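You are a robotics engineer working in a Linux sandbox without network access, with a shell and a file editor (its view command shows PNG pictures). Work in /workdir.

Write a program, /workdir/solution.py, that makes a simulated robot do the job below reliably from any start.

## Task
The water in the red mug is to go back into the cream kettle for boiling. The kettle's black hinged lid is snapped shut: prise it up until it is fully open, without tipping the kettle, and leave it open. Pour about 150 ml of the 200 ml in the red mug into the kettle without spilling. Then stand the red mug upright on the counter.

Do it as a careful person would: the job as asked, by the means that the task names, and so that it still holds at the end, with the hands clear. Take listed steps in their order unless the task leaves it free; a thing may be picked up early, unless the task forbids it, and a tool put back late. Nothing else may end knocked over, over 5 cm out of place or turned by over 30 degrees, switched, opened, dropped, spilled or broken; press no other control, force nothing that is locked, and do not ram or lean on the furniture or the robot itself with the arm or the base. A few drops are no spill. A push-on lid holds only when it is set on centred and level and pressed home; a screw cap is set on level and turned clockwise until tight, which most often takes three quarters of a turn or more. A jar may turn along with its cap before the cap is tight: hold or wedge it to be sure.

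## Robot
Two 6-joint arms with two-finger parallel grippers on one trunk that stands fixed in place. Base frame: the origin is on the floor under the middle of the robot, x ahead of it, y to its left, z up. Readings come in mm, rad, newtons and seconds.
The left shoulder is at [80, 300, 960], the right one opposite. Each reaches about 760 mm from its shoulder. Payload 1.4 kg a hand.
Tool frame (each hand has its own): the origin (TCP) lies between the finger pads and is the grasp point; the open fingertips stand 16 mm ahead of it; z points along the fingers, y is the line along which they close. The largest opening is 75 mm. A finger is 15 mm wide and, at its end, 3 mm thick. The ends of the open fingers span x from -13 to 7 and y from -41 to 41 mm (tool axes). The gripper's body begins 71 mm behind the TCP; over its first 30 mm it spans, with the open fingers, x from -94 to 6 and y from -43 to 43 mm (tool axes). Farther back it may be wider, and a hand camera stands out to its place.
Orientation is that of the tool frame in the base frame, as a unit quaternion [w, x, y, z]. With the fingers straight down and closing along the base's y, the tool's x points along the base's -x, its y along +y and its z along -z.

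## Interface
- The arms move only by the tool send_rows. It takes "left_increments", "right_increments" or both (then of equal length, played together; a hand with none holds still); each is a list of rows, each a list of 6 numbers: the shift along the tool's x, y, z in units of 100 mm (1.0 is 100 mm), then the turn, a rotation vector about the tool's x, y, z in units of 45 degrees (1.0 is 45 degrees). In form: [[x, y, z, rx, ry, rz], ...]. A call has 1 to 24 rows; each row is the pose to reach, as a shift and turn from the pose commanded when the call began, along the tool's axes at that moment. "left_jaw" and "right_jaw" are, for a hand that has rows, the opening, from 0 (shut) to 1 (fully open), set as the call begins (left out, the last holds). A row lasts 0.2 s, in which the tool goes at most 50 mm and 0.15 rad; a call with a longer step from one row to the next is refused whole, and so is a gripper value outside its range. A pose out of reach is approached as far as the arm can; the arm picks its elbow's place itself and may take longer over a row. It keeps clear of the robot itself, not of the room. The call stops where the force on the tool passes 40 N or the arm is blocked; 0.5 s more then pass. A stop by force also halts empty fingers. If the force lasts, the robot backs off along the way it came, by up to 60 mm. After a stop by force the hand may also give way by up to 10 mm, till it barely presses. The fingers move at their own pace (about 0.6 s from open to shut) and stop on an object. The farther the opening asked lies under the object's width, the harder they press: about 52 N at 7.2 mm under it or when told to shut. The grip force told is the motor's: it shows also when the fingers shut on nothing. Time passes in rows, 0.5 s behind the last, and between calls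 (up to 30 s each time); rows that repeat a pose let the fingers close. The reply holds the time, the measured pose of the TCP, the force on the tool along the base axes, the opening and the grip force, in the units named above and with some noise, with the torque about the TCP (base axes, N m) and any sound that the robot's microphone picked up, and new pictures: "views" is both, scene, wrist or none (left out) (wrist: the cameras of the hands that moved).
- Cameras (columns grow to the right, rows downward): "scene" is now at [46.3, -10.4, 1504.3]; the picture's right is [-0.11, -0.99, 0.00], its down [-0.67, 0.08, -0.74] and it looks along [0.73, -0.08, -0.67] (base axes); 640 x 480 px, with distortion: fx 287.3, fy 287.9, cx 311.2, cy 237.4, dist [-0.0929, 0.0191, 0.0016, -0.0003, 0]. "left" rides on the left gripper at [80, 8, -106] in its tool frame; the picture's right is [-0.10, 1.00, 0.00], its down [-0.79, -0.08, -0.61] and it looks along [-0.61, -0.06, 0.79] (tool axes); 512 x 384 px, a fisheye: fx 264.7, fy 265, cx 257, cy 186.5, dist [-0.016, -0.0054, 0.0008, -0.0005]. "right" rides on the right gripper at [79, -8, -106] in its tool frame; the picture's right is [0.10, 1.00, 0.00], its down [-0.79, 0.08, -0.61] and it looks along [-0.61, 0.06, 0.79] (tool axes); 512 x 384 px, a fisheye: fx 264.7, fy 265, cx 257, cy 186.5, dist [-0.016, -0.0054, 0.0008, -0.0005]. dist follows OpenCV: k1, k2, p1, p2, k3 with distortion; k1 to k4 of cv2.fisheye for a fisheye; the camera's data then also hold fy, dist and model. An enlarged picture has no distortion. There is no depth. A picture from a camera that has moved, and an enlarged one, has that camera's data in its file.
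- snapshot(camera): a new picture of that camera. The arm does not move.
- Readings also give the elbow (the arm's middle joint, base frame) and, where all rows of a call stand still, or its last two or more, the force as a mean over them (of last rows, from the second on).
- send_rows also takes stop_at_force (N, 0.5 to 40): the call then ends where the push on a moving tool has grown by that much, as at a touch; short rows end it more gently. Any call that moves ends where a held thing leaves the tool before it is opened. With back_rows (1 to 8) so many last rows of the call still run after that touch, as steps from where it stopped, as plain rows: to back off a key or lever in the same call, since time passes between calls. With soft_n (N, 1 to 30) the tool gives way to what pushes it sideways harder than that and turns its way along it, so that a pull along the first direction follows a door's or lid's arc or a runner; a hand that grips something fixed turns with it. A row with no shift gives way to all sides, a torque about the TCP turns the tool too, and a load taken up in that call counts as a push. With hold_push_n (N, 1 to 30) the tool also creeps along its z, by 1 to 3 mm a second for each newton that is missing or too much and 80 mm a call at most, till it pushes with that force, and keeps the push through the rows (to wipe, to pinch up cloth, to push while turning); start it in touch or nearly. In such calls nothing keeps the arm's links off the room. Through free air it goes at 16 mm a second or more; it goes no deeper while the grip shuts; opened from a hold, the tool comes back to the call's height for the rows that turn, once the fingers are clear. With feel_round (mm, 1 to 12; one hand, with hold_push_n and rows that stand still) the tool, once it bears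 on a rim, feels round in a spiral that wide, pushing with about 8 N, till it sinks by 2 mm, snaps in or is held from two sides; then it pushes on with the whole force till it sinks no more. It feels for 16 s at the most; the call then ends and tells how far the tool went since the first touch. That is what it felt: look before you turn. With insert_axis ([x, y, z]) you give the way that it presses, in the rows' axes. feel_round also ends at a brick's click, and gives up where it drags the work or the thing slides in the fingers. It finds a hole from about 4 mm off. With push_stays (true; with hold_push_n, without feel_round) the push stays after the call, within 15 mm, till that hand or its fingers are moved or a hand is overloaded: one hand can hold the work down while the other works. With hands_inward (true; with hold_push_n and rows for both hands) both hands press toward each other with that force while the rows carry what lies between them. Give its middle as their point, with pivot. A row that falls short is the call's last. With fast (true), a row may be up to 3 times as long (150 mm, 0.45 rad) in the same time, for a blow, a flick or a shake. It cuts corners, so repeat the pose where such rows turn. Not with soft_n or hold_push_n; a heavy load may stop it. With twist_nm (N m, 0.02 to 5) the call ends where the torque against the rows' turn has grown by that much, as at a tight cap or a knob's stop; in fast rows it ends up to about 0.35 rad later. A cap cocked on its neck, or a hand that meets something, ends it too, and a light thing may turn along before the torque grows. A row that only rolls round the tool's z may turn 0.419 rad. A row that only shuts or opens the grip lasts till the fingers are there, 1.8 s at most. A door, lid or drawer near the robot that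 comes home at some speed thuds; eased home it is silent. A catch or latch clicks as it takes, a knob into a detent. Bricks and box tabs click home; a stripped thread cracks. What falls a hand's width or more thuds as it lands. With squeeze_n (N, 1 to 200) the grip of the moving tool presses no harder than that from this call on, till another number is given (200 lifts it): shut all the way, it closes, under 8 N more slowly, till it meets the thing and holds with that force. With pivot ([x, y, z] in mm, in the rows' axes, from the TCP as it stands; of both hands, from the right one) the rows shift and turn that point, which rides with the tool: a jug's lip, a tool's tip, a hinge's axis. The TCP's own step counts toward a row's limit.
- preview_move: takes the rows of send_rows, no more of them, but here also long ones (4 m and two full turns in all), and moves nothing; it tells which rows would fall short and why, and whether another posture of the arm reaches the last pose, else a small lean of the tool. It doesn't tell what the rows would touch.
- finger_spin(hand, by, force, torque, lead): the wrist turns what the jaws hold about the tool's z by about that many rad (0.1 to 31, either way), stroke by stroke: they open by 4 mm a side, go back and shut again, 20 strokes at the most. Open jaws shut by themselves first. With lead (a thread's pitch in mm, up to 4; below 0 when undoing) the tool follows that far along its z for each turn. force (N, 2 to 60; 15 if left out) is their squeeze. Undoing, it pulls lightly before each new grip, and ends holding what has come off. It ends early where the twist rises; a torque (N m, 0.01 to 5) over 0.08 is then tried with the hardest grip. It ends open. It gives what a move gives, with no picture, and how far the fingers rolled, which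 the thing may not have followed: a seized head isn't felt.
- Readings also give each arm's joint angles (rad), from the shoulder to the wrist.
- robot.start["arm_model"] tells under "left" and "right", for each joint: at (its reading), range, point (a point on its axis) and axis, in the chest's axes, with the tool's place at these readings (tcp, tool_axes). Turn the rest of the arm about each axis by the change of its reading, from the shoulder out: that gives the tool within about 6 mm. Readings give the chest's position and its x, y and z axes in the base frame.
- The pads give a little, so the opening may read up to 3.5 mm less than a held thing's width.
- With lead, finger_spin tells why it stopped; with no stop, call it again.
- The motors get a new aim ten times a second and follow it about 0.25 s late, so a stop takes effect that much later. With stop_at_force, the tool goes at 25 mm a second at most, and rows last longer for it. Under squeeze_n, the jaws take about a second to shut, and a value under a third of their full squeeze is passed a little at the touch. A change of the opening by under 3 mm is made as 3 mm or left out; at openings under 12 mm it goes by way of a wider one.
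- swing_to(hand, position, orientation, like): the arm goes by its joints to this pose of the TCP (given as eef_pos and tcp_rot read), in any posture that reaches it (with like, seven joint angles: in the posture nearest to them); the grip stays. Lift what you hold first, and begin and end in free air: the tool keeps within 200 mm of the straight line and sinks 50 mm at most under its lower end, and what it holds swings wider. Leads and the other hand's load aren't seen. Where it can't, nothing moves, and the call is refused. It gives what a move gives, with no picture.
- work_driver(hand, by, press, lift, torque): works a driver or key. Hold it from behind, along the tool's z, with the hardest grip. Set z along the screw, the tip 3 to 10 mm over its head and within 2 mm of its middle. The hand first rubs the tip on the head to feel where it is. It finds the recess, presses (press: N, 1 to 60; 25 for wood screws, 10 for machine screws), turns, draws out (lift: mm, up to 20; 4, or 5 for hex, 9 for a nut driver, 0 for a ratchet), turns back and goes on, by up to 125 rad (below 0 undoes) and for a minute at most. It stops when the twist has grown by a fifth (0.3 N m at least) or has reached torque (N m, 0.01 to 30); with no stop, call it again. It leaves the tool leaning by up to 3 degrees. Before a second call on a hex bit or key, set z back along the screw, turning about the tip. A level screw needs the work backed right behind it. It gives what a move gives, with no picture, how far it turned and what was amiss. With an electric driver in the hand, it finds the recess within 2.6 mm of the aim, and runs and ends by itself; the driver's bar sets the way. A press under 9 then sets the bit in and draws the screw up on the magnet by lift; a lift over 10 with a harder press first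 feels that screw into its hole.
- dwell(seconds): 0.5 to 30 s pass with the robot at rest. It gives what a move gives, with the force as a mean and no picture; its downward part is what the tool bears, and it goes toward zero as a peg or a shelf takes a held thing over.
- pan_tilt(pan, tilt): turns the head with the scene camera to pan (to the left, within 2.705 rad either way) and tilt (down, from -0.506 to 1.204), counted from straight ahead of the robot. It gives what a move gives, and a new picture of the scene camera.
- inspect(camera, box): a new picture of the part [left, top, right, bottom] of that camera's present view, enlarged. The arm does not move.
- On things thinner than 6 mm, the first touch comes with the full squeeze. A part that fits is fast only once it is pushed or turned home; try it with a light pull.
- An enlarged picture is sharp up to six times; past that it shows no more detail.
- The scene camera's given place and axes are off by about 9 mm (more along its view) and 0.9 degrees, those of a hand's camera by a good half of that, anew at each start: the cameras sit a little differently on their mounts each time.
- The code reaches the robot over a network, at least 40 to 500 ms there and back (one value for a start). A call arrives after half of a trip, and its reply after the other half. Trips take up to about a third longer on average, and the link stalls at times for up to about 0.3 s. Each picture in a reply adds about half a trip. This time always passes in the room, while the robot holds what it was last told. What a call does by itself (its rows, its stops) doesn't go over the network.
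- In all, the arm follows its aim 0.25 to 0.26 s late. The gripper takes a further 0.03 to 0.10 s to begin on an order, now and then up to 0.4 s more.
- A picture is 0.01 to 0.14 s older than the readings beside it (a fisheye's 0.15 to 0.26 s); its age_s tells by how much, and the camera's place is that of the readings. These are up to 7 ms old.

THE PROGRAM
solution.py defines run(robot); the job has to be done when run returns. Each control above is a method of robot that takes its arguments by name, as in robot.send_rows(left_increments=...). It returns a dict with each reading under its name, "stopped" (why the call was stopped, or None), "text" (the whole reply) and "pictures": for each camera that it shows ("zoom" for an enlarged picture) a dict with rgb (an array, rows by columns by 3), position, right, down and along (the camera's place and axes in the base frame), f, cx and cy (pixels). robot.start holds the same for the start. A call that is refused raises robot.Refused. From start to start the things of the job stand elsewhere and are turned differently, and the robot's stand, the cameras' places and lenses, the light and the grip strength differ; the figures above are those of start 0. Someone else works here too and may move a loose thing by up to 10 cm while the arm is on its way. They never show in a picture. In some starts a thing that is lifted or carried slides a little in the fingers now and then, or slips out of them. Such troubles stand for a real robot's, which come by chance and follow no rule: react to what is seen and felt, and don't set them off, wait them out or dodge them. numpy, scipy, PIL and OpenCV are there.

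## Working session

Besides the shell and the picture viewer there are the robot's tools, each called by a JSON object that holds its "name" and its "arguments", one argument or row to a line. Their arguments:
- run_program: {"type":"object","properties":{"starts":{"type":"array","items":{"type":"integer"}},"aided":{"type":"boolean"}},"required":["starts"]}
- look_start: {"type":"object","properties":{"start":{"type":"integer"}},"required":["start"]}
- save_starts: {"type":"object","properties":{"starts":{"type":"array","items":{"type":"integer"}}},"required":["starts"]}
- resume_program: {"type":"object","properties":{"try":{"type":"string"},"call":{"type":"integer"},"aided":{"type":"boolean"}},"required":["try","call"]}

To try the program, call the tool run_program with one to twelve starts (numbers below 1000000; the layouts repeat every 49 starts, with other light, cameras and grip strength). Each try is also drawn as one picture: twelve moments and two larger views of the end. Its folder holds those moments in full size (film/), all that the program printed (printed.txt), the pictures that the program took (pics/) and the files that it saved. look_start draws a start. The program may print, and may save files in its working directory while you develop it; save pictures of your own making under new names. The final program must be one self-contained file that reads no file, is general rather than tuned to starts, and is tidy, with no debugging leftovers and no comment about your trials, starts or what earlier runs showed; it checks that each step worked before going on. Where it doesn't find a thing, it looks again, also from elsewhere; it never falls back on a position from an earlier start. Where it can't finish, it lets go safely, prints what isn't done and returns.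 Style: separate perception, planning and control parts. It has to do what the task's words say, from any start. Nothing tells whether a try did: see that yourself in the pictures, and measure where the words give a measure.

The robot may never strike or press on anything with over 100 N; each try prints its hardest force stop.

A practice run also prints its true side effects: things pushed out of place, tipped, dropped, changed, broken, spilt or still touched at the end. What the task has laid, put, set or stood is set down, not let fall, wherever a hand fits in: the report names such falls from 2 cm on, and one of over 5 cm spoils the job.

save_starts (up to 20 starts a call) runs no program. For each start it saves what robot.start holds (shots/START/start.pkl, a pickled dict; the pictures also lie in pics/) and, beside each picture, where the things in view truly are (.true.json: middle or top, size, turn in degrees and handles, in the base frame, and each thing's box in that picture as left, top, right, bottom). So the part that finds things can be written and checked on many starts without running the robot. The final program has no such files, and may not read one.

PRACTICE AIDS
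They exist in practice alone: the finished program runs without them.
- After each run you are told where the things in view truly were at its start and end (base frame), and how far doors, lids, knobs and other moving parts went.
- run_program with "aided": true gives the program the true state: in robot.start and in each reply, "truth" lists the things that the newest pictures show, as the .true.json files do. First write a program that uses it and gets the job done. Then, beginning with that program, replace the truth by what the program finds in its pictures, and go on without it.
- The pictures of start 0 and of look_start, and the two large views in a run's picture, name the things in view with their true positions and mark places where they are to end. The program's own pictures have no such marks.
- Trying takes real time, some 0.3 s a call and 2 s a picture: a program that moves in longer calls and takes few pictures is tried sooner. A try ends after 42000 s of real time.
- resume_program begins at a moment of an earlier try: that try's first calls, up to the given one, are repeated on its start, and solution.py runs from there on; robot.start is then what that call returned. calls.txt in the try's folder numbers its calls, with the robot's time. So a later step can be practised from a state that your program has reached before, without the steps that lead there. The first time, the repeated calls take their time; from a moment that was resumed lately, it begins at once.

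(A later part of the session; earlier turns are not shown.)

```bash
cd /workdir; cat src/c_things.py src/d_percept.py
```

```text
def brightness(rgb):
    return np.log(rgb.astype(np.float32).mean(-1) + 25)


def redness(rgb):
    rgb = rgb.astype(np.float32)
    return (rgb[..., 0] - np.maximum(rgb[..., 1], rgb[..., 2])) / (rgb.sum(-1) + 30)


class Lid:
    """The kettle's lid at an angle, in the kettle's frame."""
    HINGE = np.array([58.0, 0.0, 199.0])
    FULLY_OPEN = 82 * DEG
    RADIUS, BRIM_Z, RISE, CUT = 58.7, 198.7, 8.8, -43.0
    PLUG_R, PLUG_Z = 52.0, 191.5
    KNOB = np.array([-14.5, 0.0, 221.5])
    KNOB_R, KNOB_HALF, NECK_R = 11.7, 5.7, 4.9
    CONTRAST = {"dark": 0.35}
    feature = staticmethod(brightness)

    def __init__(self, angle):
        self.angle, self.pose = angle, turn_about(self.HINGE, angle * Y)
        self.undo = inverse(self.pose)

    def disc_distance(self, points):
        points = carry(self.undo, points)
        radius = norm(points[..., :2])
        top = 209 - 6 * np.minimum(radius / 56, 1) ** 2
        return corner_distance(np.maximum(radius - 56, self.CUT - points[..., 0]),
                               np.maximum(points[..., 2] - top, 193 - points[..., 2]))

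    def knob_distance(self, points):
        return segment_distance(carry(self.undo, points), self.KNOB - 10 * Z, self.KNOB - 3 * Z) - 12

    def outline(self, eye):
        lines = Outline(carry(self.undo, eye))
        rings = [(self.PLUG_R, self.PLUG_Z), (self.RADIUS, self.BRIM_Z - 2)]
        rings += [(self.RADIUS * np.cos(a), self.BRIM_Z + self.RISE * np.sin(a)) for a in np.linspace(0, 1.4, 8)]
        cloud = np.concatenate([r * heading(np.arange(0, 360, 6) * DEG) + z * Z for r, z in rings])
        lines.hull(np.maximum(cloud, (self.CUT, -np.inf, 0)), "dark")
        disc = len(lines.result()[0])
        lines.spheroid(self.KNOB, self.KNOB_R, self.KNOB_HALF, 28, "dark")
        lines.keep(lambda p: norm((p - self.KNOB)[:, :2]) + 3 * (p[:, 2] - self.KNOB[2] + self.KNOB_HALF) > 12)
        lines.tube(np.linspace(self.KNOB - 13 * Z, self.KNOB - 8 * Z, 3), self.NECK_R, "dark")
        points, normals, kinds = lines.result()
        over_spout = (points[:, 0] < self.CUT + 1) & (self.angle < 5 * DEG)
        points, normals = carry(self.pose, points), normals @ self.pose[:3, :3].T
        # Black on black shows no edge: drop what has the knob or the disc before or behind it.
        behind = points - 130 * unit(eye - points)
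        seen = np.r_[~hidden(eye, behind[:disc], self.knob_distance, 260, 1.0),
                     ~hidden(eye, behind[disc:], self.disc_distance, 260, 1.5)]
        seen &= ~hidden(eye, points, Kettle.body_distance, 220, -1.0) & (Kettle.body_distance(points) > 0.5) & ~over_spout
        return points[seen], normals[seen], kinds[seen]


class Kettle:
    """Its frame lies on the counter under the middle of its mouth, with x toward the handle.

    With no angle given for the lid, the outline is that of the parts which do not depend on it.
    """
    HEIGHT, FOOT_RADIUS, RIM_RADIUS, BAND = 196.0, 79.3, 59.6, 16.2
    RING_R, RING_Z = 58.6, 195.8
    BASE_R, BASE_Z = 78.3, 1.9
    MOUTH_R, MOUTH_Z = 56.0, 195.5
    SPOUT = np.array([(-48.0, 29.0), (-58.0, 19.0), (-68.0, 9.5), (-73.0, 3.0)])
    HANDLE = np.array([(62, 176.7), (80, 178.6), (95.6, 179.7), (107.1, 176.5), (116.5, 168.5), (121.8, 156.3),
                       (124.1, 115), (126.5, 75), (124.7, 60), (116, 48.3), (103.6, 42.1), (79, 36.1)])
    HANDLE_RADIUS = 11.1
    SWITCH = np.array([(32, -71, 22), (50, -110, 24)], float)
    MIDDLE = np.array([0.0, 0.0, 150.0])
    CONTRAST = {"dark": 0.35, "faint": 0.1}
    feature = staticmethod(brightness)

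    def __init__(self, lid=None):
        self.lid = lid

    @classmethod
    def body_distance(cls, points):
        return cone_distance(points, cls.HEIGHT, cls.FOOT_RADIUS + 1, cls.RIM_RADIUS)

    @classmethod
    def handle_distance(cls, points):
        return polyline_distance(points, np.insert(cls.HANDLE[[0, 2, 4, 5, 7, 9, 11]], 1, 0, axis=1)) - cls.HANDLE_RADIUS

    def distance(self, points):
        lid = Lid(self.lid)
        return np.minimum.reduce([self.body_distance(points), self.handle_distance(points),
                                  lid.disc_distance(points), lid.knob_distance(points),
                                  segment_distance(points, (-50, 0, 180), (-68, 0, 184)) - 13,
                                  segment_distance(points, *self.SWITCH) - 14])

    def outline(self, eye):
        lines = Outline(eye)
        heights = np.linspace(25, 175, 16)
        lines.flanks(heights, np.interp(heights, [self.BAND, self.HEIGHT], [self.FOOT_RADIUS, self.RIM_RADIUS]), "faint", -1)
        near = lines.arc_facing_eye(65 * DEG, 22)
        lines.ring(self.FOOT_RADIUS, self.BAND, near, "dark", (0, 1))
        lines.ring(self.BASE_R, self.BASE_Z, near, "dark", (0, -1))
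        lines.tube(strip_y(self.HANDLE, 7)[1:-1], self.HANDLE_RADIUS, "dark")
        if self.lid is not None and self.lid < 5 * DEG:
            half = np.arccos(self.RING_R / max(norm(eye[:2]), 70))
            lines.ring(self.RING_R, self.RING_Z, lines.arc_facing_eye(half, 28), "dark", (0, -1))
            lines.keep(lambda p: (p[:, 0] > Lid.CUT + 3) & (p[:, 0] < 55))
        if self.lid is not None and eye[2] > self.HEIGHT + 20:
            side = np.r_[self.MOUTH_R * heading(np.arange(24, 140, 8) * DEG)[:, :2], self.SPOUT]
            mouth = resample(np.r_[side, side[::-1] * (1, -1)], 5)
            lines.curve(np.insert(mouth, 2, self.MOUTH_Z, axis=1), np.insert(mouth, 2, 0, axis=1), "dark")
            lines.keep(lambda p: (p[:, 0] < Lid.CUT - 2) | (self.lid > 60 * DEG))
        points, normals, kinds = lines.result()
        seen = ~hidden(eye, points, self.body_distance, 220, -2.5) & ~hidden(eye, points, self.handle_distance, 220, -3.5)
        if self.lid is None:
            return points[seen], normals[seen], kinds[seen]
        lid = Lid(self.lid)
        seen &= ~hidden(eye, points, lid.disc_distance, 220, 1.0 if self.lid > 5 * DEG else -2.0)
        return [np.r_[own[seen], more] for own, more in zip((points, normals, kinds), lid.outline(eye))]


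class Mug:
    """Its frame lies in the middle of its foot, with x toward the handle."""
    HEIGHT, RADIUS, BORE, FLOOR = 95.0, 39.5, 35.0, 6.0
    LOW_RADIUS = 38.2
    FOOT_R, FOOT_Z, FOOT_TUBE = 33.0, 5.0, 5.0
    LIP_R, LIP_Z = 38.1, 95.0
    FAR_R, FAR_Z = 39.5, 95.2
    HANDLE = np.array([(43.4, 78.3), (51, 81), (58, 80.4), (64.3, 75.8), (69.5, 69), (72.3, 61), (72, 52.5),
                       (69.3, 44.2), (65, 36.6), (60, 29.3), (53.6, 22.6), (45.8, 18.4)])
    HANDLE_RADIUS, HANDLE_WIDE = 4.2, 7.2
    MIDDLE = np.array([0.0, 0.0, 60.0])
    CONTRAST = {"dark": 0.07, "faint": 0.03}

    @staticmethod
    def feature(rgb):
        return -redness(rgb)

    def body_distance(self, points):
        return cone_distance(points, self.HEIGHT, self.RADIUS, self.RADIUS)

    def handle_distance(self, points):
        return polyline_distance(points, np.insert(self.HANDLE[[0, 2, 4, 6, 9, 11]], 1, 0, axis=1)) - self.HANDLE_WIDE

    def distance(self, points):
        return np.minimum(self.body_distance(points), segment_distance(points, (55, 0, 35), (58, 0, 68)) - 18)

    def outline(self, eye):
        lines = Outline(eye)
        heights = np.linspace(12, 88, 16)
        lines.flanks(heights, np.interp(heights, [12, 88], [self.LOW_RADIUS, self.RADIUS]), "dark")
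        if norm(eye[:2]) > 1.3 * self.RADIUS:
            half = 0.9 * np.arccos(self.RADIUS / norm(eye[:2]))
            near, far = lines.arc_facing_eye(half, 24), lines.arc_facing_eye(np.pi - 1.2 * half, 26, np.pi)
            if eye[2] > 5:
                lines.ring(self.FOOT_R, self.FOOT_Z, near, "dark", (0, -1), self.FOOT_TUBE)
            else:
                lines.ring(self.FOOT_R, self.FOOT_Z, far, "dark", (0, -1), self.FOOT_TUBE)
            lines.ring(self.LIP_R, self.LIP_Z, near, "dark", (0, 1))
        else:
            far = lines.arc_facing_eye(np.pi, 48)
        if eye[2] > self.HEIGHT:
            lines.ring(self.FAR_R, self.FAR_Z, far, "faint", (1, 0))
        body = len(lines.result()[0])
        lines.tube(strip_y(self.HANDLE, 4)[1:-1], self.HANDLE_RADIUS, "dark", self.HANDLE_WIDE)
        points, normals, kinds = lines.result()
        # The handle is paler than the body, so in front of it its edges face the other way.
        behind = points - 130 * unit(eye - points)
        normals[body:][hidden(eye, behind[body:], self.body_distance, 130, -1.0)] *= -1
        seen = np.r_[~hidden(eye, behind[:body], self.handle_distance, 260, 0.5),
                     ~hidden(eye, points[body:], self.body_distance, 130, 1.0)]
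        return points[seen], normals[seen], kinds[seen]


class Fingers:
    """The edges of the open fingers as the hand's own camera sees them, in the tool frame."""
    SLANT = np.array([(-4.0, 15), (-11.5, 7), (-18.5, -2), (-24.6, -11), (-30.3, -19), (-34.6, -27)])  # x, z
    BACK = np.array([(4.2, 16), (5.5, 4), (6.5, -9), (10.0, -21), (14.0, -33), (17.8, -45)])  # thickness, z
    TIP = 18.9
    MIDDLE = np.zeros(3)
    CONTRAST = {"dark": 0.15}
    feature = staticmethod(brightness)

    def __init__(self, opening):
        self.opening = opening

    def outline(self, eye):
        lines, half = Outline(eye), self.opening / 2
        thickness, z = resample(self.BACK, 4).T
        for sign in (1, -1):
            lines.curve(np.insert(resample(self.SLANT, 4), 1, sign * half, axis=1), -sign * Y, "dark")
            lines.curve(np.c_[np.interp(z, [-55, 18], [11, 4.5]), sign * (half + thickness), z], sign * Y, "dark")
            lines.curve(np.array([(4, sign * (half + y), self.TIP) for y in (0.9, 1.4, 1.9)]), Z, "dark")
        return lines.result()


# ======================================================================================
# Perception
# ======================================================================================

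class View:
    """A picture with its camera. `blocked` tells which points the robot itself hides."""

    def __init__(self, picture, moved=np.eye(4), blocked=None):
        self.rgb, self.blocked = picture["rgb"], blocked
        self.pose = moved @ pose(picture["position"], np.array([picture[k] for k in ("right", "down", "along")]).T)
        self.eye = place_of(self.pose)
        self.focal = np.array([picture["f"], picture.get("fy", picture["f"])])
        self.centre = np.array([picture["cx"], picture["cy"]])
        self.lens = np.array(picture.get("dist", np.zeros(5)), float)
        self.fisheye = picture.get("model") == "fisheye"
        self.size = np.array(self.rgb.shape[1::-1])

    def project(self, points):
        c = (np.asarray(points, float) - self.eye) @ self.pose[:3, :3]
        k = self.lens
        if self.fisheye:
            radius = norm(c[..., :2]) + 1e-9
            angle = np.arctan2(radius, c[..., 2])
            a2 = np.minimum(angle, 1.5) ** 2
            flat = c[..., :2] * (angle * (1 + a2 * (k[0] + a2 * (k[1] + a2 * (k[2] + a2 * k[3])))) / radius)[..., None]
        else:
            x, y = (c[..., i] / np.maximum(c[..., 2], 1) for i in (0, 1))
            r2 = np.minimum(x * x + y * y, 3)
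            gain = 1 + r2 * (k[0] + r2 * (k[1] + r2 * k[4]))
            flat = np.stack([x * gain + 2 * k[2] * x * y + k[3] * (r2 + 2 * x * x),
                             y * gain + k[2] * (r2 + 2 * y * y) + 2 * k[3] * x * y], -1)
        return flat * self.focal + self.centre

    def shows(self, points, border=2):
        pixels = self.project(points)
        inside = ((pixels >= border) & (pixels <= self.size - 1 - border)).all(-1)
        return inside & (norm(pixels - self.centre) < 1.05 * self.focal[0]) if self.fisheye else inside

    def sample(self, image, points):
        pixels = self.project(points).astype(np.float32)
        rows = pixels.reshape(-1, pixels.shape[-2], 2)
        values = cv2.remap(image, rows[..., 0], rows[..., 1], cv2.INTER_LINEAR, borderMode=cv2.BORDER_REPLICATE)
        return values.reshape(pixels.shape[:-1] + image.shape[2:])

    def grain(self, point):
        """The size of a pixel at a point."""
        return norm(point - self.eye) / self.focal[0]

    def box_round(self, point, half):
        """The box for an enlarged picture that shows `half` above and below a point."""
        size = np.minimum(half / self.grain(point) * np.array([4 / 3, 1]), self.size / 2 - 1)
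        middle = np.clip(self.project(point), size, self.size - size)
        return [int(round(v)) for v in np.r_[middle - size, middle + size]]


def find_edges(view, image, model, at, reach):
    """Searches across each edge of the model's outline for the picture's edge.

    Gives the points, their normals, how far along these the edge lies, and how clear it is (0 to 1).
    """
    points, normals, kinds = model.outline(carry(inverse(at), view.eye))
    points, normals = carry(at, points), normals @ at[:3, :3].T
    seen = view.shows(points + reach * normals) & view.shows(points - reach * normals)
    if view.blocked is not None:
        seen &= ~view.blocked(view.eye, points)
    points, normals, kinds = points[seen], normals[seen], kinds[seen]
    if not len(points):
        return points, normals, np.zeros(0), np.zeros(0)
    step = max(reach / 12, 0.5 * view.grain(points.mean(0)))
    count = int(np.ceil(reach / step))
    offsets = np.arange(-count - 3, count + 4) * step
    profile = view.sample(image, points[:, None] + offsets[:, None] * normals[:, None])
    rise = (profile[:, 4:] + profile[:, 3:-1] - profile[:, 1:-3] - profile[:, :-4]) / 2
    offsets = offsets[2:-2]
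    contrast = np.array([model.CONTRAST[kind] for kind in kinds])[:, None]
    merit = np.tanh(rise / contrast / 2) * (1 - 0.5 * (offsets / reach) ** 2)
    best, rows = merit[:, 1:-1].argmax(1) + 1, np.arange(len(points))
    before, peak, after = (rise[rows, best + k] for k in (-1, 0, 1))
    shift = np.clip(0.5 * (after - before) / np.maximum(2 * peak - before - after, 1e-6), -1, 1)
    return points, normals, offsets[best] + shift * step, np.clip(peak / contrast[:, 0], 0, 1)


class Sighting(NamedTuple):
    """Where a model was found, the share of its outline that lies on edges, and how firmly these fix it."""
    pose: np.ndarray
    score: float
    points: int
    firmness: np.ndarray

    def support(self):
        """The evidence in all: a long outline that fits counts for more than a short one."""
        return (self.score - 0.35) * self.points


def spread_of(shift, tilt=0.0, yaw=0.0, height=None):
    """The covariance of a pose: three shifts and three turns."""
    return np.diag(np.square([shift, shift, shift if height is None else height, tilt, tilt, yaw]) + 1e-8)


def offset_of(at, guess, middle):
    """The shift of a middle point and the turn that lead from one pose to another."""
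    return np.concatenate([carry(at, middle) - carry(guess, middle), rotation_vector(at @ inverse(guess))], -1)


def fit(view, model, guess, spread, reaches=(10, 6, 4, 2.5, 2, 1.5), start=None):
    """Finds the pose at which a model's outline lies on the picture's edges, given a guess and its spread."""
    image = cv2.GaussianBlur(model.feature(view.rgb), (0, 0), 0.8)
    at, stiffness = guess if start is None else start, np.linalg.inv(spread)
    for reach in reaches:
        points, normals, offsets, clear = find_edges(view, image, model, at, reach)
        if len(points) < 12:
            return Sighting(at, 0.0, 0, np.zeros((6, 6)))
        middle, strayed = carry(at, model.MIDDLE), offset_of(at, guess, model.MIDDLE)
        rows = np.c_[normals, np.cross(points - middle, normals)]
        move, scale = np.zeros(6), reach
        for _ in range(6):
            weights = clear ** 2 / (1 + ((offsets - rows @ move) / scale) ** 2) ** 2 / (0.3 + 0.2 * reach) ** 2
            firmness = rows.T @ (weights[:, None] * rows)
            move = np.linalg.solve(firmness + stiffness, rows.T @ (weights * offsets) - stiffness @ strayed)
            scale = max(0.6 * scale, 0.35 * reach)
        at = pose(move[:3]) @ turn_about(middle, move[3:]) @ at
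    tolerance = max(1.0, 1.5 * view.grain(middle))
    return Sighting(at, float(np.mean(clear * (np.abs(offsets - rows @ move) < tolerance))), len(points), firmness)


def edge_agreement(view, image, model, at, shifts, step):
    """How well the model's outline lies on edges of the picture, for each of some shifts of the model."""
    points, normals, kinds = model.outline(carry(inverse(at), view.eye))
    points, normals = carry(at, points), normals @ at[:3, :3].T
    if view.blocked is not None:
        free = ~view.blocked(view.eye, points)
        points, normals, kinds = points[free], normals[free], kinds[free]
    if not len(points):
        return np.zeros(len(shifts))
    contrast = np.array([model.CONTRAST[kind] for kind in kinds])
    blurred = cv2.GaussianBlur(image, (0, 0), max(0.6, 0.5 * step / view.grain(points.mean(0))))
    points = points + shifts[:, None]
    rise = view.sample(blurred, points + 0.7 * step * normals) - view.sample(blurred, points - 0.7 * step * normals)
    return ((np.tanh(rise / contrast / 1.5) - 0.2) * view.shows(points)).sum(-1)


def best_apart(scores, places, spacing, count):
    """The indices of the highest scores whose places lie some way apart."""
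    scores, chosen = scores.copy(), []
    while len(chosen) < count and np.isfinite(scores).any():
        chosen.append(int(np.argmax(scores)))
        scores[norm(places - places[chosen[-1]]) < spacing] = -np.inf
    return chosen


def search(view, model, guess, spread, span):
    """As fit, for a model that may lie up to `span` from the guess."""
    along = unit(carry(guess, model.MIDDLE) - view.eye)
    axes = tool_pose((0, 0, 0), along, view.pose[:3, 0])[:3, :3]
    across = np.arange(-span, span + 1, 4.0)
    shifts = np.stack(np.meshgrid(across, across, np.linspace(-0.6, 0.6, 5) * span), -1).reshape(-1, 3)
    scores = edge_agreement(view, model.feature(view.rgb), model, guess, shifts @ axes.T, 4.0)
    starts = [guess] + [pose(axes @ shifts[k]) @ guess for k in best_apart(scores, shifts[:, :2], 10, 3)]
    return max((fit(view, model, guess, spread, (10, 8, 6, 4, 2.5, 2, 1.5), start) for start in starts), key=Sighting.support)


def places_on_counter(view, step):
    """A grid of places on the counter that the view shows."""
    x, y = np.meshgrid(np.arange(280, 860, step), np.arange(-480, 481, step))
    places = np.stack([x.ravel(), y.ravel(), np.full(x.size, COUNTER)], -1)
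    return places[view.shows(places + 60 * Z, 12)]


def sample_round(view, image, places, spots):
    """An image's values at spots (radius, angle from the side that faces the eye, height) round upright axes."""
    radius, angle, height = np.array(spots, float).T
    out = heading(bearing(view.eye - places)[:, None] + angle * DEG)
    return view.sample(image, places[:, None] + radius[:, None] * out + height[:, None] * Z)


def spot_kettle(view):
    """Likely places of the kettle in a wide view: a pale body with a dark top and a dark band at its foot."""
    places, image = places_on_counter(view, 6), cv2.GaussianBlur(brightness(view.rgb), (0, 0), 0.8)
    body = sample_round(view, image, places, [(80 - z / 10, a, z) for a in range(-60, 61, 20) for z in (35, 80, 125, 170)])
    top = sample_round(view, image, places, [(r, a, 200) for a in range(0, 360, 30) for r in (25, 46)])
    band = sample_round(view, image, places, [(79, a, 9) for a in range(-50, 51, 10)])
    scores = np.percentile(body, 50, axis=1) - 0.6 * top.mean(1) - 0.4 * band.mean(1)
    return [places[k] for k in best_apart(scores, places, 80, 3) if scores[k] > 0.25]


def spot_mug(view):
    """Likely places of the red mug in a wide view: a red body under a pale mouth."""
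    places, image = places_on_counter(view, 6), np.clip(redness(view.rgb) / 0.3, 0, 1)
    body = sample_round(view, image, places, [(39, a, z) for a in range(-60, 61, 20) for z in (12, 35, 58, 82)])
    mouth = sample_round(view, image, places, [(26, a, 95) for a in range(0, 360, 45)])
    scores = body.mean(1) - 0.5 * mouth.mean(1)
    return [places[k] for k in best_apart(scores, places, 60, 2) if scores[k] > 0.3]


def find_standing(view, model, place):
    """Fits a thing that stands near a place in the head's enlarged view, at any turn."""
    image, spread = model.feature(view.rgb), spread_of(15, 1 * DEG, 0.15, 9)
    across = np.arange(-12, 13, 4.0)
    shifts = np.stack(np.meshgrid(across, across, [0.0]), -1).reshape(-1, 3)
    yaws = np.arange(0, 360, 10) * DEG
    scores = np.array([edge_agreement(view, image, model, upright(place, yaw), shifts, 4.0) for yaw in yaws])
    guesses = [upright(place + shifts[scores[k].argmax()], yaws[k]) for k in best_apart(scores.max(1), heading(yaws), 0.3, 4)]
    return max((fit(view, model, guess, spread) for guess in guesses), key=Sighting.support)


def stand_on_counter(model, at):
    """The upright pose on the counter that lies nearest to a fitted one."""
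    return upright(np.r_[carry(at, model.MIDDLE)[:2], COUNTER], yaw_of(at))


def lid_angle(view, kettle, spread, angles):
    """Of some angles of the lid, the one at which the kettle's outline agrees best with the picture."""
    return max(angles, key=lambda angle: fit(view, Kettle(angle), kettle, spread).support())


def water_volume(view, mug):
    """The ml in the mug, from the bluish line that the water draws on its far wall; None if none shows."""
    eye, up = carry(inverse(mug), view.eye), mug[2, :3]
    wall = Mug.BORE * heading(bearing(eye) + np.pi + np.linspace(-1.1, 1.1, 41))
    heights = np.arange(Mug.FLOOR, Mug.HEIGHT - 6, 0.25)
    points = wall + (heights[:, None] - wall @ up / up[2])[..., None] * Z
    share = (Mug.HEIGHT - points[..., 2]) / (eye[2] - points[..., 2])
    seen = (norm((points + share[..., None] * (eye - points))[..., :2]) < Mug.BORE - 1.5)[:-24]
    rgb = view.rgb.astype(np.float32)
    tint = view.sample((rgb[..., 1] + rgb[..., 2] - 2 * rgb[..., 0]) / (rgb.sum(-1) + 30), carry(mug, points))
    ridge = tint[12:-12] - np.maximum(tint[:-24], tint[24:])
    scores = np.convolve((ridge * seen).sum(1) / (seen.sum(1) + 5), np.ones(3) / 3, "same")
    if scores.max() < 0.012:
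        return None
    return np.pi * Mug.BORE ** 2 * (heights[12 + scores.argmax()] - Mug.FLOOR) / 1000


class Posture:
    """An arm's kinematics, with what its camera has shown of how the true pose differs from the read one.

    A Kalman filter holds an offset for each joint, and a shift and turn of the tool that drift as it moves.
    """

    def __init__(self, side):
        self.side, self.state = side, np.zeros(12)
        self.spread = np.diag(np.square(np.r_[[2.5 * DEG] * 6, [8.0] * 3, [1.0 * DEG] * 3]))

    def tool(self, q, state=None):
        state = self.state if state is None else state
        return forward(self.side, q + state[..., :6])[0] @ pose(state[..., 6:9], rotation(state[..., 9:]))

    def joints(self, tool):
        """The joint angles for tool poses, and how far they stay from any limit (in degrees, or 2 mm of reach)."""
        q, spare = solve_joints(self.side, tool @ inverse(pose(self.state[6:9], rotation(self.state[9:]))))
        q = q - self.state[:6]
        return q, np.minimum(np.minimum(q - JOINT_LOW, JOINT_HIGH - q).min(-1) / DEG, spare / 2)

    def loosen(self, shift, turn):
        self.spread[6:, 6:] += spread_of(shift, turn, turn)

    def sensitivity(self, q, point):
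        """How a point that rides with the tool shifts and turns with each part of the state."""
        tool = self.tool(q)
        return offset_of(self.tool(q, self.state + 1e-4 * np.eye(12)), tool, carry(inverse(tool), point)).T / 1e-4

    def spread_at(self, q, point):
        rows = self.sensitivity(q, point)
        return rows @ self.spread @ rows.T

    def learn(self, q, model, expected, spread, sighting):
        """Takes in that a thing, expected at a pose with this spread in all, was seen elsewhere."""
        rows, stiffness = self.sensitivity(q, carry(expected, model.MIDDLE)), np.linalg.inv(spread)
        gain = self.spread @ rows.T @ stiffness
        self.state = self.state - gain @ offset_of(sighting.pose, expected, model.MIDDLE)
        self.spread = self.spread - gain @ (spread - np.linalg.inv(stiffness + sighting.firmness / 8)) @ gain.T
```

```bash
cd /workdir; cat src/e_plan.py
```

```text
# ======================================================================================
# Planning
# ======================================================================================

ENOUGH, PLENTY = 6.0, 14.0  # ease: degrees from a joint's limit, or mm from an obstacle


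def grid(*values):
    """Every combination of some values, as one array for each."""
    return [column.ravel() for column in np.meshgrid(*values, indexing="ij")]


def parked_joints(side):
    """An arm out to its side, where it hides nothing from the head."""
    return np.array([0.9 * SIDE[side], -0.1, 1.75, 1.3, 0, 0])


def finger_balls(opening):
    """Balls (x, y, z, radius) that fill the fingers, in the tool frame."""
    one = np.array([(0, 2, 12, 5), (-20, 4, -8, 6), (0, 7, -25, 7), (-38, 7, -24, 7), (-4, 12, -45, 12), (-56, 12, -46, 12)])
    one = one + (0, opening / 2, 0, 0)
    return np.r_[one, one * (1, -1, 1, 1)]


def body_balls(opening):
    """Balls that fill the gripper's body, its motor and its camera."""
    reach = max(45.0, opening / 2 + 31) - 15
    plate = [(x, y, -78, 19) for x in (-10, -44, -79) for y in (-reach, 0, reach)]
    rest = [(-44, 0, -115, 32), (-44, 0, -145, 32), (-80, 0, -108, 17),
            (5, 0, -122, 13), (30, 0, -121, 14), (55, 0, -120, 16), (88, 0, -118, 24)]
    return np.array(plate + rest, float)


def hand_balls(opening):
    return np.r_[body_balls(opening), finger_balls(opening)]


def mug_balls(mug):
    """Balls that fill a mug at a pose."""
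    middles = [26 * heading(angle) + z * Z for angle in np.arange(0, 360, 40) * DEG for z in (12, 48, 84)]
    return np.insert(carry(mug, middles), 3, 15, axis=1)


def arm_balls(side, q):
    """Middles and radii of balls that fill the arm's links."""
    shoulder, elbow, knuckle, wrist = np.moveaxis(forward(side, q)[1], -2, 0)
    back = unit(np.cross(wrist - knuckle, heading(q[..., 0] + np.pi / 2)))
    middles = [wrist, wrist + 55 * back, knuckle, knuckle + 45 * back]
    middles += [elbow + share * (knuckle - elbow) for share in (0, 0.2, 0.4, 0.6, 0.8)]
    middles += [shoulder + share * (elbow - shoulder) for share in (0.45, 0.7)]
    return np.stack(middles, -2), np.array([38, 44, 44, 38, 58, 52, 45, 42, 42, 48, 50], float)


class Room(NamedTuple):
    """What an arm has to keep clear of. Beyond `back` the counter holds other crockery."""
    kettle: np.ndarray = None
    lid: float = 0.0
    mug: np.ndarray = None
    back: float = 800.0

    def distance(self, points, side):
        other = "right" if side == "left" else "left"
        parked, joints = forward(other, parked_joints(other))
        parts = [box_distance(points, (280, -900, 0), (1200, 900, COUNTER)),
                 box_distance(points, (self.back, -900, 0), (1200, 900, COUNTER + 100)),
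                 box_distance(points, (600, -900, 0), (1200, -400, 1220)),  # the appliances
                 box_distance(points, (-200, -70, 0), (50, 70, 1700)),  # the mast of the head
                 polyline_distance(points, np.r_[joints[:3], [place_of(parked)]]) - 80,
                 900 - points[..., 0]]
        if self.kettle is not None:
            parts.append(Kettle(self.lid).distance(carry(inverse(self.kettle), points)))
        if self.mug is not None:
            parts.append(Mug().distance(carry(inverse(self.mug), points)))
        return np.minimum.reduce(parts)

    def clearance(self, side, q, tools, balls):
        middles, radii = arm_balls(side, q)
        points = np.concatenate([carry(tools, balls[:, :3]), middles], -2)
        return (self.distance(points, side) - np.r_[balls[:, 3], radii]).min(-1)


def ease(posture, stages):
    """How easily an arm takes the poses of some stages, for each of many candidates.

    A stage is the tool's poses, the room then, the balls that fill the hand, and the clearance to keep in hand.
    """
    solved = [posture.joints(tools) for tools, *_ in stages]
    least = np.minimum(np.min([margin for _, margin in solved], axis=0), PLENTY)
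    for (before, _), (after, _) in zip(solved, solved[1:]):
        least[np.abs(after - before).max(-1) > 80 * DEG] = -np.inf
    for (q, _), (tools, room, balls, keep) in zip(solved, stages):
        left = least > 0
        if left.any():
            least[left] = np.minimum(least[left], room.clearance(posture.side, q[left], tools[left], balls) - keep)
    return least


def find_route(start, end, spread, judge):
    """A short way between two points in any coordinates, along which judge(points) stays large."""
    random, shares = np.random.default_rng(0), np.linspace(0, 1, 9)[1:, None]
    best = np.linspace(start, end, 4)
    for shrink in (1.0, 1.0, 0.6, 0.6, 0.3):
        corners = np.repeat(best[None], 40, axis=0)
        corners[1:, 1:3] += shrink * spread * (random.normal(size=(39, 1, len(start))) + 0.7 * random.normal(size=(39, 2, len(start))))
        ways = (corners[:, :-1, None] + shares * np.diff(corners, axis=1)[:, :, None]).reshape(40, -1, len(start))
        steps = norm(np.diff(ways, axis=1, prepend=corners[:, :1]) / spread)
        margins = judge(ways)
        chosen = np.argmin((steps * (1 + (np.maximum(60 - margins, 0) / 15) ** 2 + 5 * np.maximum(10 - margins, 0))).sum(1))
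        best = corners[chosen]
    if margins[chosen].min() < min(5, judge(best[[0, 3]]).min() - 3):
        raise Trouble("no free way for the arm")
    return best


def route_empty(posture, room, start, end, opening):
    """Joint angles close together on a free way for an empty hand."""
    def judge(q):
        limits = np.minimum(q - COMMAND_LOW, COMMAND_HIGH - q).min(-1) / DEG
        return np.minimum(room.clearance(posture.side, q, posture.tool(q), hand_balls(opening)), 30 + 6 * limits)

    return resample(find_route(start, end, np.array([0.2, 0.25, 0.25, 0.35, 0.35, 0.35]), judge), 0.03)[1:]


def route_upright(posture, room, hold, start, end):
    """Poses close together on a free way for the upright mug, which the tool holds at the pose `hold` in it."""
    balls = np.r_[hand_balls(14), mug_balls(inverse(hold))]

    def judge(way):
        tools = upright(way[..., :3], way[..., 3] / 200) @ hold
        q, margin = posture.joints(tools)
        return np.minimum(room.clearance(posture.side, q, tools, balls), 4 * margin)

    ends = [np.r_[place_of(mug), 200 * (np.pi + wrap(yaw_of(mug) - np.pi))] for mug in (start, end)]
    way = resample(find_route(*ends, np.array([50.0, 50, 50, 50]), judge), 10)[1:]
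    return upright(way[:, :3], way[:, 3] / 200)


class Prise(NamedTuple):
    """The shut fingers as a blade that goes in at the spout and levers the lid up. Poses are in the kettle's frame."""
    side: str
    skew: float
    face: int

    def blade(self, x, z, slope, length):
        """The blade that slopes down over the point (x, z) and reaches `length` beyond it."""
        skew, face = np.asarray(self.skew)[..., None], np.asarray(self.face)[..., None]
        up, ahead = np.sin(slope) * X + np.cos(slope) * Z, np.cos(slope) * X - np.sin(slope) * Z
        tip = x * X + z * Z + length * ahead + (length - 14) * np.tan(0.8 * (skew + 20 * DEG * face)) * Y
        return tool_pose(tip, np.cos(skew) * ahead + np.sin(skew) * Y, face * up) @ pose((1, 0, -18))

    def entering(self, length):
        return self.blade(-55.5, 196, 50 * DEG, length)

    def stand_off(self):
        return self.entering(-15) @ pose(-85 * Z)

    def levering(self, slope):
        return self.blade(-55.5, 201 - slope / DEG / 10, slope, 26)

    def lifting(self, lid):
        x, _, z = carry(Lid(lid).pose, (-22, 0, 187))
        return self.blade(x - 25, z + 3, 8 * DEG, 26)

    def askew(self):
        """How far the blade, whose one edge slants, points off the kettle's middle plane."""
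        return np.abs(self.skew + 20 * DEG * self.face)


def plan_prise(postures, room):
    """The best way to prise the lid, or None."""
    options = []
    for side, posture in postures.items():
        ways, balls = Prise(side, *grid(np.arange(-50, 51, 5) * DEG, (1, -1))), body_balls(0)
        stages = [(ways.stand_off(), 0), (ways.entering(25), 0), (ways.levering(8 * DEG), 5 * DEG),
                  (ways.lifting(45 * DEG), 50 * DEG), (ways.lifting(Lid.FULLY_OPEN), Lid.FULLY_OPEN)]
        eases = ease(posture, [(room.kettle @ tools, room._replace(lid=lid), balls, 0) for tools, lid in stages])
        options += [(3 * min(e, 10) - askew / DEG, Prise(side, skew, face))
                    for e, askew, skew, face in zip(eases, ways.askew(), ways.skew, ways.face) if e > ENOUGH and askew < 31 * DEG]
    return best_of(options)


def best_of(options):
    """Of pairs of a worth and a plan, the plan of most worth; None if there is none."""
    return max(options, key=lambda option: option[0])[1] if options else None


def volume_at(tilt):
    """The ml that the mug can hold at a tilt."""
    across = np.linspace(-Mug.BORE, Mug.BORE, 281)
    depths = np.maximum(Mug.HEIGHT - Mug.FLOOR - np.multiply.outer(np.tan(tilt), Mug.BORE - across), 0)
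    return depths @ (2 * np.sqrt(Mug.BORE ** 2 - across ** 2)) * (across[1] - across[0]) / 1000


def tilt_leaving(volume):
    tilts = np.arange(0, 89, 0.25) * DEG
    return np.interp(-volume, -volume_at(tilts), tilts)


def pinch(place, toward, pitch):
    """The tool at a place, with its fingers pointing to a bearing and pitched down, and closing level."""
    pitch = np.asarray(pitch)[..., None]
    return tool_pose(place, np.cos(pitch) * heading(toward) - np.sin(pitch) * Z, heading(toward + np.pi / 2))


HANDLE_HOLD = pinch((61, 0, 56), np.pi, 31 * DEG)  # the tool in the mug's frame
HANDLE_OPENING = 48.0


def backed_off(tool, back=90, up=25):
    return pose(up * Z) @ tool @ pose(-back * Z)


class Pour(NamedTuple):
    """The mug tilts toward the bearing `toward` in the kettle's frame, with its handle at `handle` from that way."""
    toward: float
    handle: float
    lift: float

    def mug(self, tilt):
        """The mug's pose in the kettle's frame: its lip sinks and comes forward as it tilts."""
        height = np.interp(tilt / DEG, [0, 25, 38, 46, 75], [50, 62, 64, 54, 28]) + self.lift
        short = np.interp(tilt / DEG, [0, 25, 38, 46, 75], [130, 70, 28, 18, 12])
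        lip = np.multiply.outer(Kettle.HEIGHT + height, Z) - 12 * X - short * heading(self.toward)
        return upright(lip, self.toward) @ pose(axes=rotation(tilt * Y)) @ upright((-38, 0, -Mug.HEIGHT), self.handle)


def plan_pour(posture, room, hold=HANDLE_HOLD):
    """The best way for an arm to pour into the open kettle, or None."""
    handles = np.array([60, 75, 90, 105, 120]) * DEG
    ways = Pour(*grid(np.arange(0, 360, 10) * DEG, np.r_[handles, -handles], (0.0, 15, 30)))
    room, balls = room._replace(lid=Lid.FULLY_OPEN, mug=None), np.r_[hand_balls(14), mug_balls(inverse(hold))]
    eases = ease(posture, [(room.kettle @ ways.mug(tilt * DEG) @ hold, room, balls, 4) for tilt in (0, 25, 38, 46, 60, 76)])
    worth = eases - ways.lift / 10 - 6 * np.abs(np.cos(ways.handle))
    return best_of([(worth[k], Pour(*(column[k] for column in ways))) for k in np.flatnonzero(eases > ENOUGH)])


def ease_of_taking(posture, room, mugs):
    """How easily an arm takes mugs at some poses by the handle and lifts them."""
    tools, room, balls = mugs @ HANDLE_HOLD, room._replace(mug=None), hand_balls(HANDLE_OPENING)
    return ease(posture, [(backed_off(tools), room, balls, 16), (tools, room, balls, 0), (pose(70 * Z) @ tools, room, balls, 16)])


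def plan_showing(posture, room, hold, eye):
    """A pose of the held mug at which the head sees deep into it past the hand, or None."""
    x, y, z, turn = grid((360, 400, 440), (-200, -120, -40, 40), (975, 1030), np.arange(45, 316, 15) * DEG)
    places = np.c_[x, y, z]
    mugs = upright(places, bearing(places - eye) + turn)
    eases = ease(posture, [(mugs @ hold, room, np.r_[hand_balls(14), mug_balls(inverse(hold))], 30)])
    depth = 2 * Mug.BORE * (eye[2] - z - Mug.HEIGHT) / norm((places - eye)[:, :2])
    worth = eases + np.minimum(depth, 95) - 0.02 * norm(places - place_of(room.kettle))
    return best_of([(worth[k], mugs[k]) for k in np.flatnonzero((eases > ENOUGH) & (np.cos(turn) > -0.6))])


def standing_hold(hold):
    """The tool's pose in a standing mug's frame that lies nearest to a hold and keeps the camera off the counter."""
    for _ in range(30):
        if carry(hold, body_balls(0)[-1, :3])[2] > 30:
            break
        hold = hold @ pose(axes=rotation(-DEG * Y))
    return hold


class Slide(NamedTuple):
    """An arm takes a thing with the tool at the pose `hold` in its frame, and slides it over the counter to `goal`."""
    side: str
    hold: np.ndarray
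    goal: np.ndarray


RIM_OPENING, KETTLE_OPENING = 26.0, 60.0


def between(start, goal, share):
    """The upright pose a share of the way from one to another."""
    return upright(place_of(start) + share * (place_of(goal) - place_of(start)),
                   yaw_of(start) + share * wrap(yaw_of(goal) - yaw_of(start)))


def rim_hold(around, toward, pitch):
    """The tool in the mug's frame with its wall between the fingertips, which stay over the water."""
    depth, ahead = (np.interp(pitch / DEG, [33, 45, 60, 75], values)[:, None] for values in ([18, 22, 24, 24], [10, 6, -2, -10]))
    corner = (Mug.RADIUS + Mug.BORE) / 2 * heading(around) + ahead * heading(toward) + (Mug.HEIGHT - depth) * Z
    return pinch(corner, toward, pitch) @ pose((-7, 0, -16))


def plan_mug_slide(postures, room, pourers):
    """A slide of the mug by its rim that leaves its handle in, or nearer to, the reach of an arm that can pour."""
    x, y, _ = place_of(room.mug)
    inner = np.clip(place_of(room.kettle)[0] - 10 - x, -130, 30)
    steps = np.unique(np.round(np.array(grid((0, inner / 2, inner), (-80, -40, 0, 40, 80))).T, -1), axis=0)
    step, turn = grid(range(len(steps)), np.arange(-180, 180, 10) * DEG)
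    goals = upright(np.insert((x, y) + steps[step], 2, COUNTER, axis=1), yaw_of(room.mug) + turn)
    apart = Kettle(room.lid).distance(carry(inverse(room.kettle), place_of(goals) + 50 * Z))
    good = np.max([ease_of_taking(postures[side], room, goals) for side in pourers], axis=0) >= PLENTY
    good &= np.roll(good.reshape(-1, 36), 1, 1).ravel() & np.roll(good.reshape(-1, 36), -1, 1).ravel() & (apart > 100)
    if not good.any():
        return None
    rest = (np.abs(wrap(turn[:, None] - turn[good])) / DEG + norm(steps[step][:, None] - steps[step][good])).min(1)
    cost = 25 * (rest > 0) + 0.3 * rest + 0.05 * np.abs(turn) / DEG + 0.05 * norm(steps[step]) + 0.01 * steps[step, 0]
    chosen = np.flatnonzero((rest < rest[(turn == 0) & ~steps[step].any(1)].min()) & (np.abs(turn) < 135 * DEG) & (apart > 90) | good)

    around, way, pitch = grid(np.arange(30, 331, 15) * DEG, (1, -1), np.array([33, 45, 60, 75]) * DEG)
    holds = rim_hold(around, around + way * np.pi / 2, pitch)
    bare, balls, options = room._replace(mug=None), body_balls(RIM_OPENING), []
    for side, posture in postures.items():
        tools = room.mug @ holds
        first = ease(posture, [(backed_off(tools, 50, 45), room, balls, 16), (tools, room, balls, 0)])
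        hold, goal = grid(np.flatnonzero(first > ENOUGH), chosen)
        if len(hold):
            tools = [between(room.mug, goals[goal], share) @ holds[hold] for share in (0, 0.33, 0.67, 1)]
            eases = np.minimum(first[hold], ease(posture, [(t, bare, balls, 12) for t in tools + [pose(60 * Z) @ tools[-1]]]))
            worth = eases - cost[goal] + 10 * np.minimum(pitch[hold], 50 * DEG)
            options += [(worth[k], Slide(side, holds[hold[k]], goals[goal[k]])) for k in np.flatnonzero(eases > ENOUGH)]
    return best_of(options)


def plan_kettle_slide(postures, room, goal, shares=(1.0, 0.7, 0.4)):
    """A slide of the kettle by its handle to a pose, or a share of the way there; None if there is none."""
    aside, pitch = grid(np.arange(-90, 91, 15) * DEG, np.array([15, 30, 45]) * DEG)
    holds, balls = pinch((124, 0, 120), np.pi + aside, pitch) @ pose(3 * Z), hand_balls(KETTLE_OPENING)
    for share in shares:
        kettles, options = [between(room.kettle, goal, part) for part in np.linspace(0, share, 5)], []
        gaps = [Kettle(0.0).distance(carry(inverse(kettle), mug_balls(room.mug)[:, :3])).min() for kettle in kettles]
        if min(gaps) < min(45, gaps[0] - 3):
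            continue
        stages = [(kettle @ holds, room._replace(kettle=kettle), balls, 0) for kettle in kettles]
        first, last = ((backed_off(tools, 80, 0), *rest) for tools, *rest in (stages[0], stages[-1]))
        for side, posture in postures.items():
            eases = ease(posture, [first] + stages + [last])
            worth = eases - 3 * np.abs(aside) - 5 * np.abs(pitch - 25 * DEG)
            options += [(worth[k], Slide(side, holds[k], kettles[-1])) for k in np.flatnonzero(eases > ENOUGH)]
        if options:
            return best_of(options)
    return None


def plan_pours(postures, room):
    """For each arm that can pour into the kettle where it stands, how."""
    pours = {side: plan_pour(posture, room) for side, posture in postures.items()}
    return {side: pour for side, pour in pours.items() if pour}


def workable(postures, room):
    """Whether the lid, unless it is open, can be prised and the mug be poured where the kettle stands."""
    return bool((room.lid == Lid.FULLY_OPEN or plan_prise(postures, room)) and plan_pours(postures, room))


def plan_kettle_turn(postures, room):
    """A slide toward the nearest pose at which the kettle is workable, even if it falls short a little; or None."""
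    turns, pulls = grid(np.arange(-130, 131, 10) * DEG, (0, 25))
    for shares in ((1.0,), (0.7, 0.4)):
        for k in np.argsort(np.abs(turns) / DEG + 0.7 * pulls):
            places = [upright(place_of(room.kettle) - pull * X, yaw_of(room.kettle) + turn)
                      for pull, turn in ((pulls[k], turns[k]), (0.5 * pulls[k], turns[k] - np.sign(turns[k]) * 8 * DEG))]
            if all(workable(postures, room._replace(kettle=kettle)) for kettle in places):
                slide = plan_kettle_slide(postures, room._replace(lid=Lid.FULLY_OPEN), places[0], shares)
                if slide:
                    return slide
    return None
```

```bash
cd /workdir/runs/020_start17; ls; cat printed.txt | head -30; sed -n 1,140p calls.txt | cut -c1-170
```

```text
calls.txt
film
film.png
log.pkl
pics
printed.txt
solution.py
trace.txt
Done: the lid is open, about 150 ml are in the kettle and the mug stands on the counter.
1 1.0 s send_rows
2 3.4 s send_rows
3 4.3 s send_rows
4 6.7 s send_rows
5 7.9 s pan_tilt
6 8.2 s inspect
7 10.0 s inspect
8 15.7 s send_rows
9 15.8 s inspect
10 16.9 s send_rows
11 20.1 s send_rows
12 22.3 s send_rows
13 23.1 s send_rows
14 24.1 s send_rows
15 26.0 s send_rows
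16 26.8 s send_rows
17 27.7 s send_rows
18 28.7 s send_rows
19 30.1 s send_rows
20 30.9 s send_rows
21 33.5 s send_rows
22 37.3 s send_rows
23 40.9 s send_rows
24 42.5 s send_rows
25 43.4 s send_rows
26 46.9 s send_rows
27 48.7 s send_rows
28 50.7 s send_rows
29 54.8 s send_rows
30 58.5 s send_rows
31 59.6 s pan_tilt
32 59.9 s inspect
33 62.0 s inspect
34 67.8 s send_rows
35 67.9 s inspect
36 69.0 s send_rows
37 71.5 s send_rows
38 73.8 s send_rows
39 74.6 s send_rows
40 75.4 s send_rows
41 76.4 s send_rows
42 77.7 s send_rows
43 78.4 s send_rows
44 79.4 s send_rows
45 81.3 s send_rows
46 82.0 s send_rows
47 82.8 s send_rows
48 83.8 s send_rows
49 85.1 s send_rows
50 85.9 s send_rows
51 86.6 s send_rows
52 87.8 s send_rows
53 88.8 s send_rows
54 89.6 s send_rows
55 90.5 s send_rows
56 92.5 s send_rows
57 93.4 s send_rows
58 94.5 s send_rows
59 95.2 s send_rows
60 96.0 s send_rows
61 98.4 s send_rows
62 99.4 s send_rows
63 103.3 s send_rows
64 104.3 s send_rows
65 105.3 s send_rows
66 107.5 s send_rows
67 108.3 s send_rows
68 111.1 s send_rows
69 112.1 s send_rows
70 114.1 s send_rows
71 114.9 s send_rows
72 115.7 s send_rows
73 117.5 s send_rows
74 118.4 s send_rows
75 120.3 s send_rows
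76 122.1 s send_rows
77 123.9 s send_rows
78 125.6 s send_rows
79 127.4 s send_rows
80 128.4 s send_rows
81 130.1 s send_rows
82 131.7 s send_rows
83 133.2 s send_rows
84 134.8 s send_rows
85 135.9 s send_rows
86 138.3 s send_rows
87 139.3 s send_rows
88 141.1 s send_rows
89 142.1 s send_rows
90 142.8 s send_rows
91 145.4 s send_rows
92 149.0 s send_rows
93 152.4 s send_rows
94 158.2 s send_rows
95 159.2 s send_rows
96 160.5 s send_rows
97 161.6 s pan_tilt
98 161.8 s inspect
99 166.6 s send_rows
100 167.6 s send_rows
101 172.0 s send_rows
102 172.8 s send_rows
103 174.8 s send_rows
104 175.6 s send_rows
105 176.4 s send_rows
106 177.1 s send_rows
107 178.3 s send_rows
108 179.7 s send_rows
109 181.7 s send_rows
110 184.1 s send_rows
111 189.3 s send_rows
112 194.3 s send_rows
113 199.2 s send_rows
114 200.4 s pan_tilt
115 200.7 s inspect
116 202.8 s inspect
```

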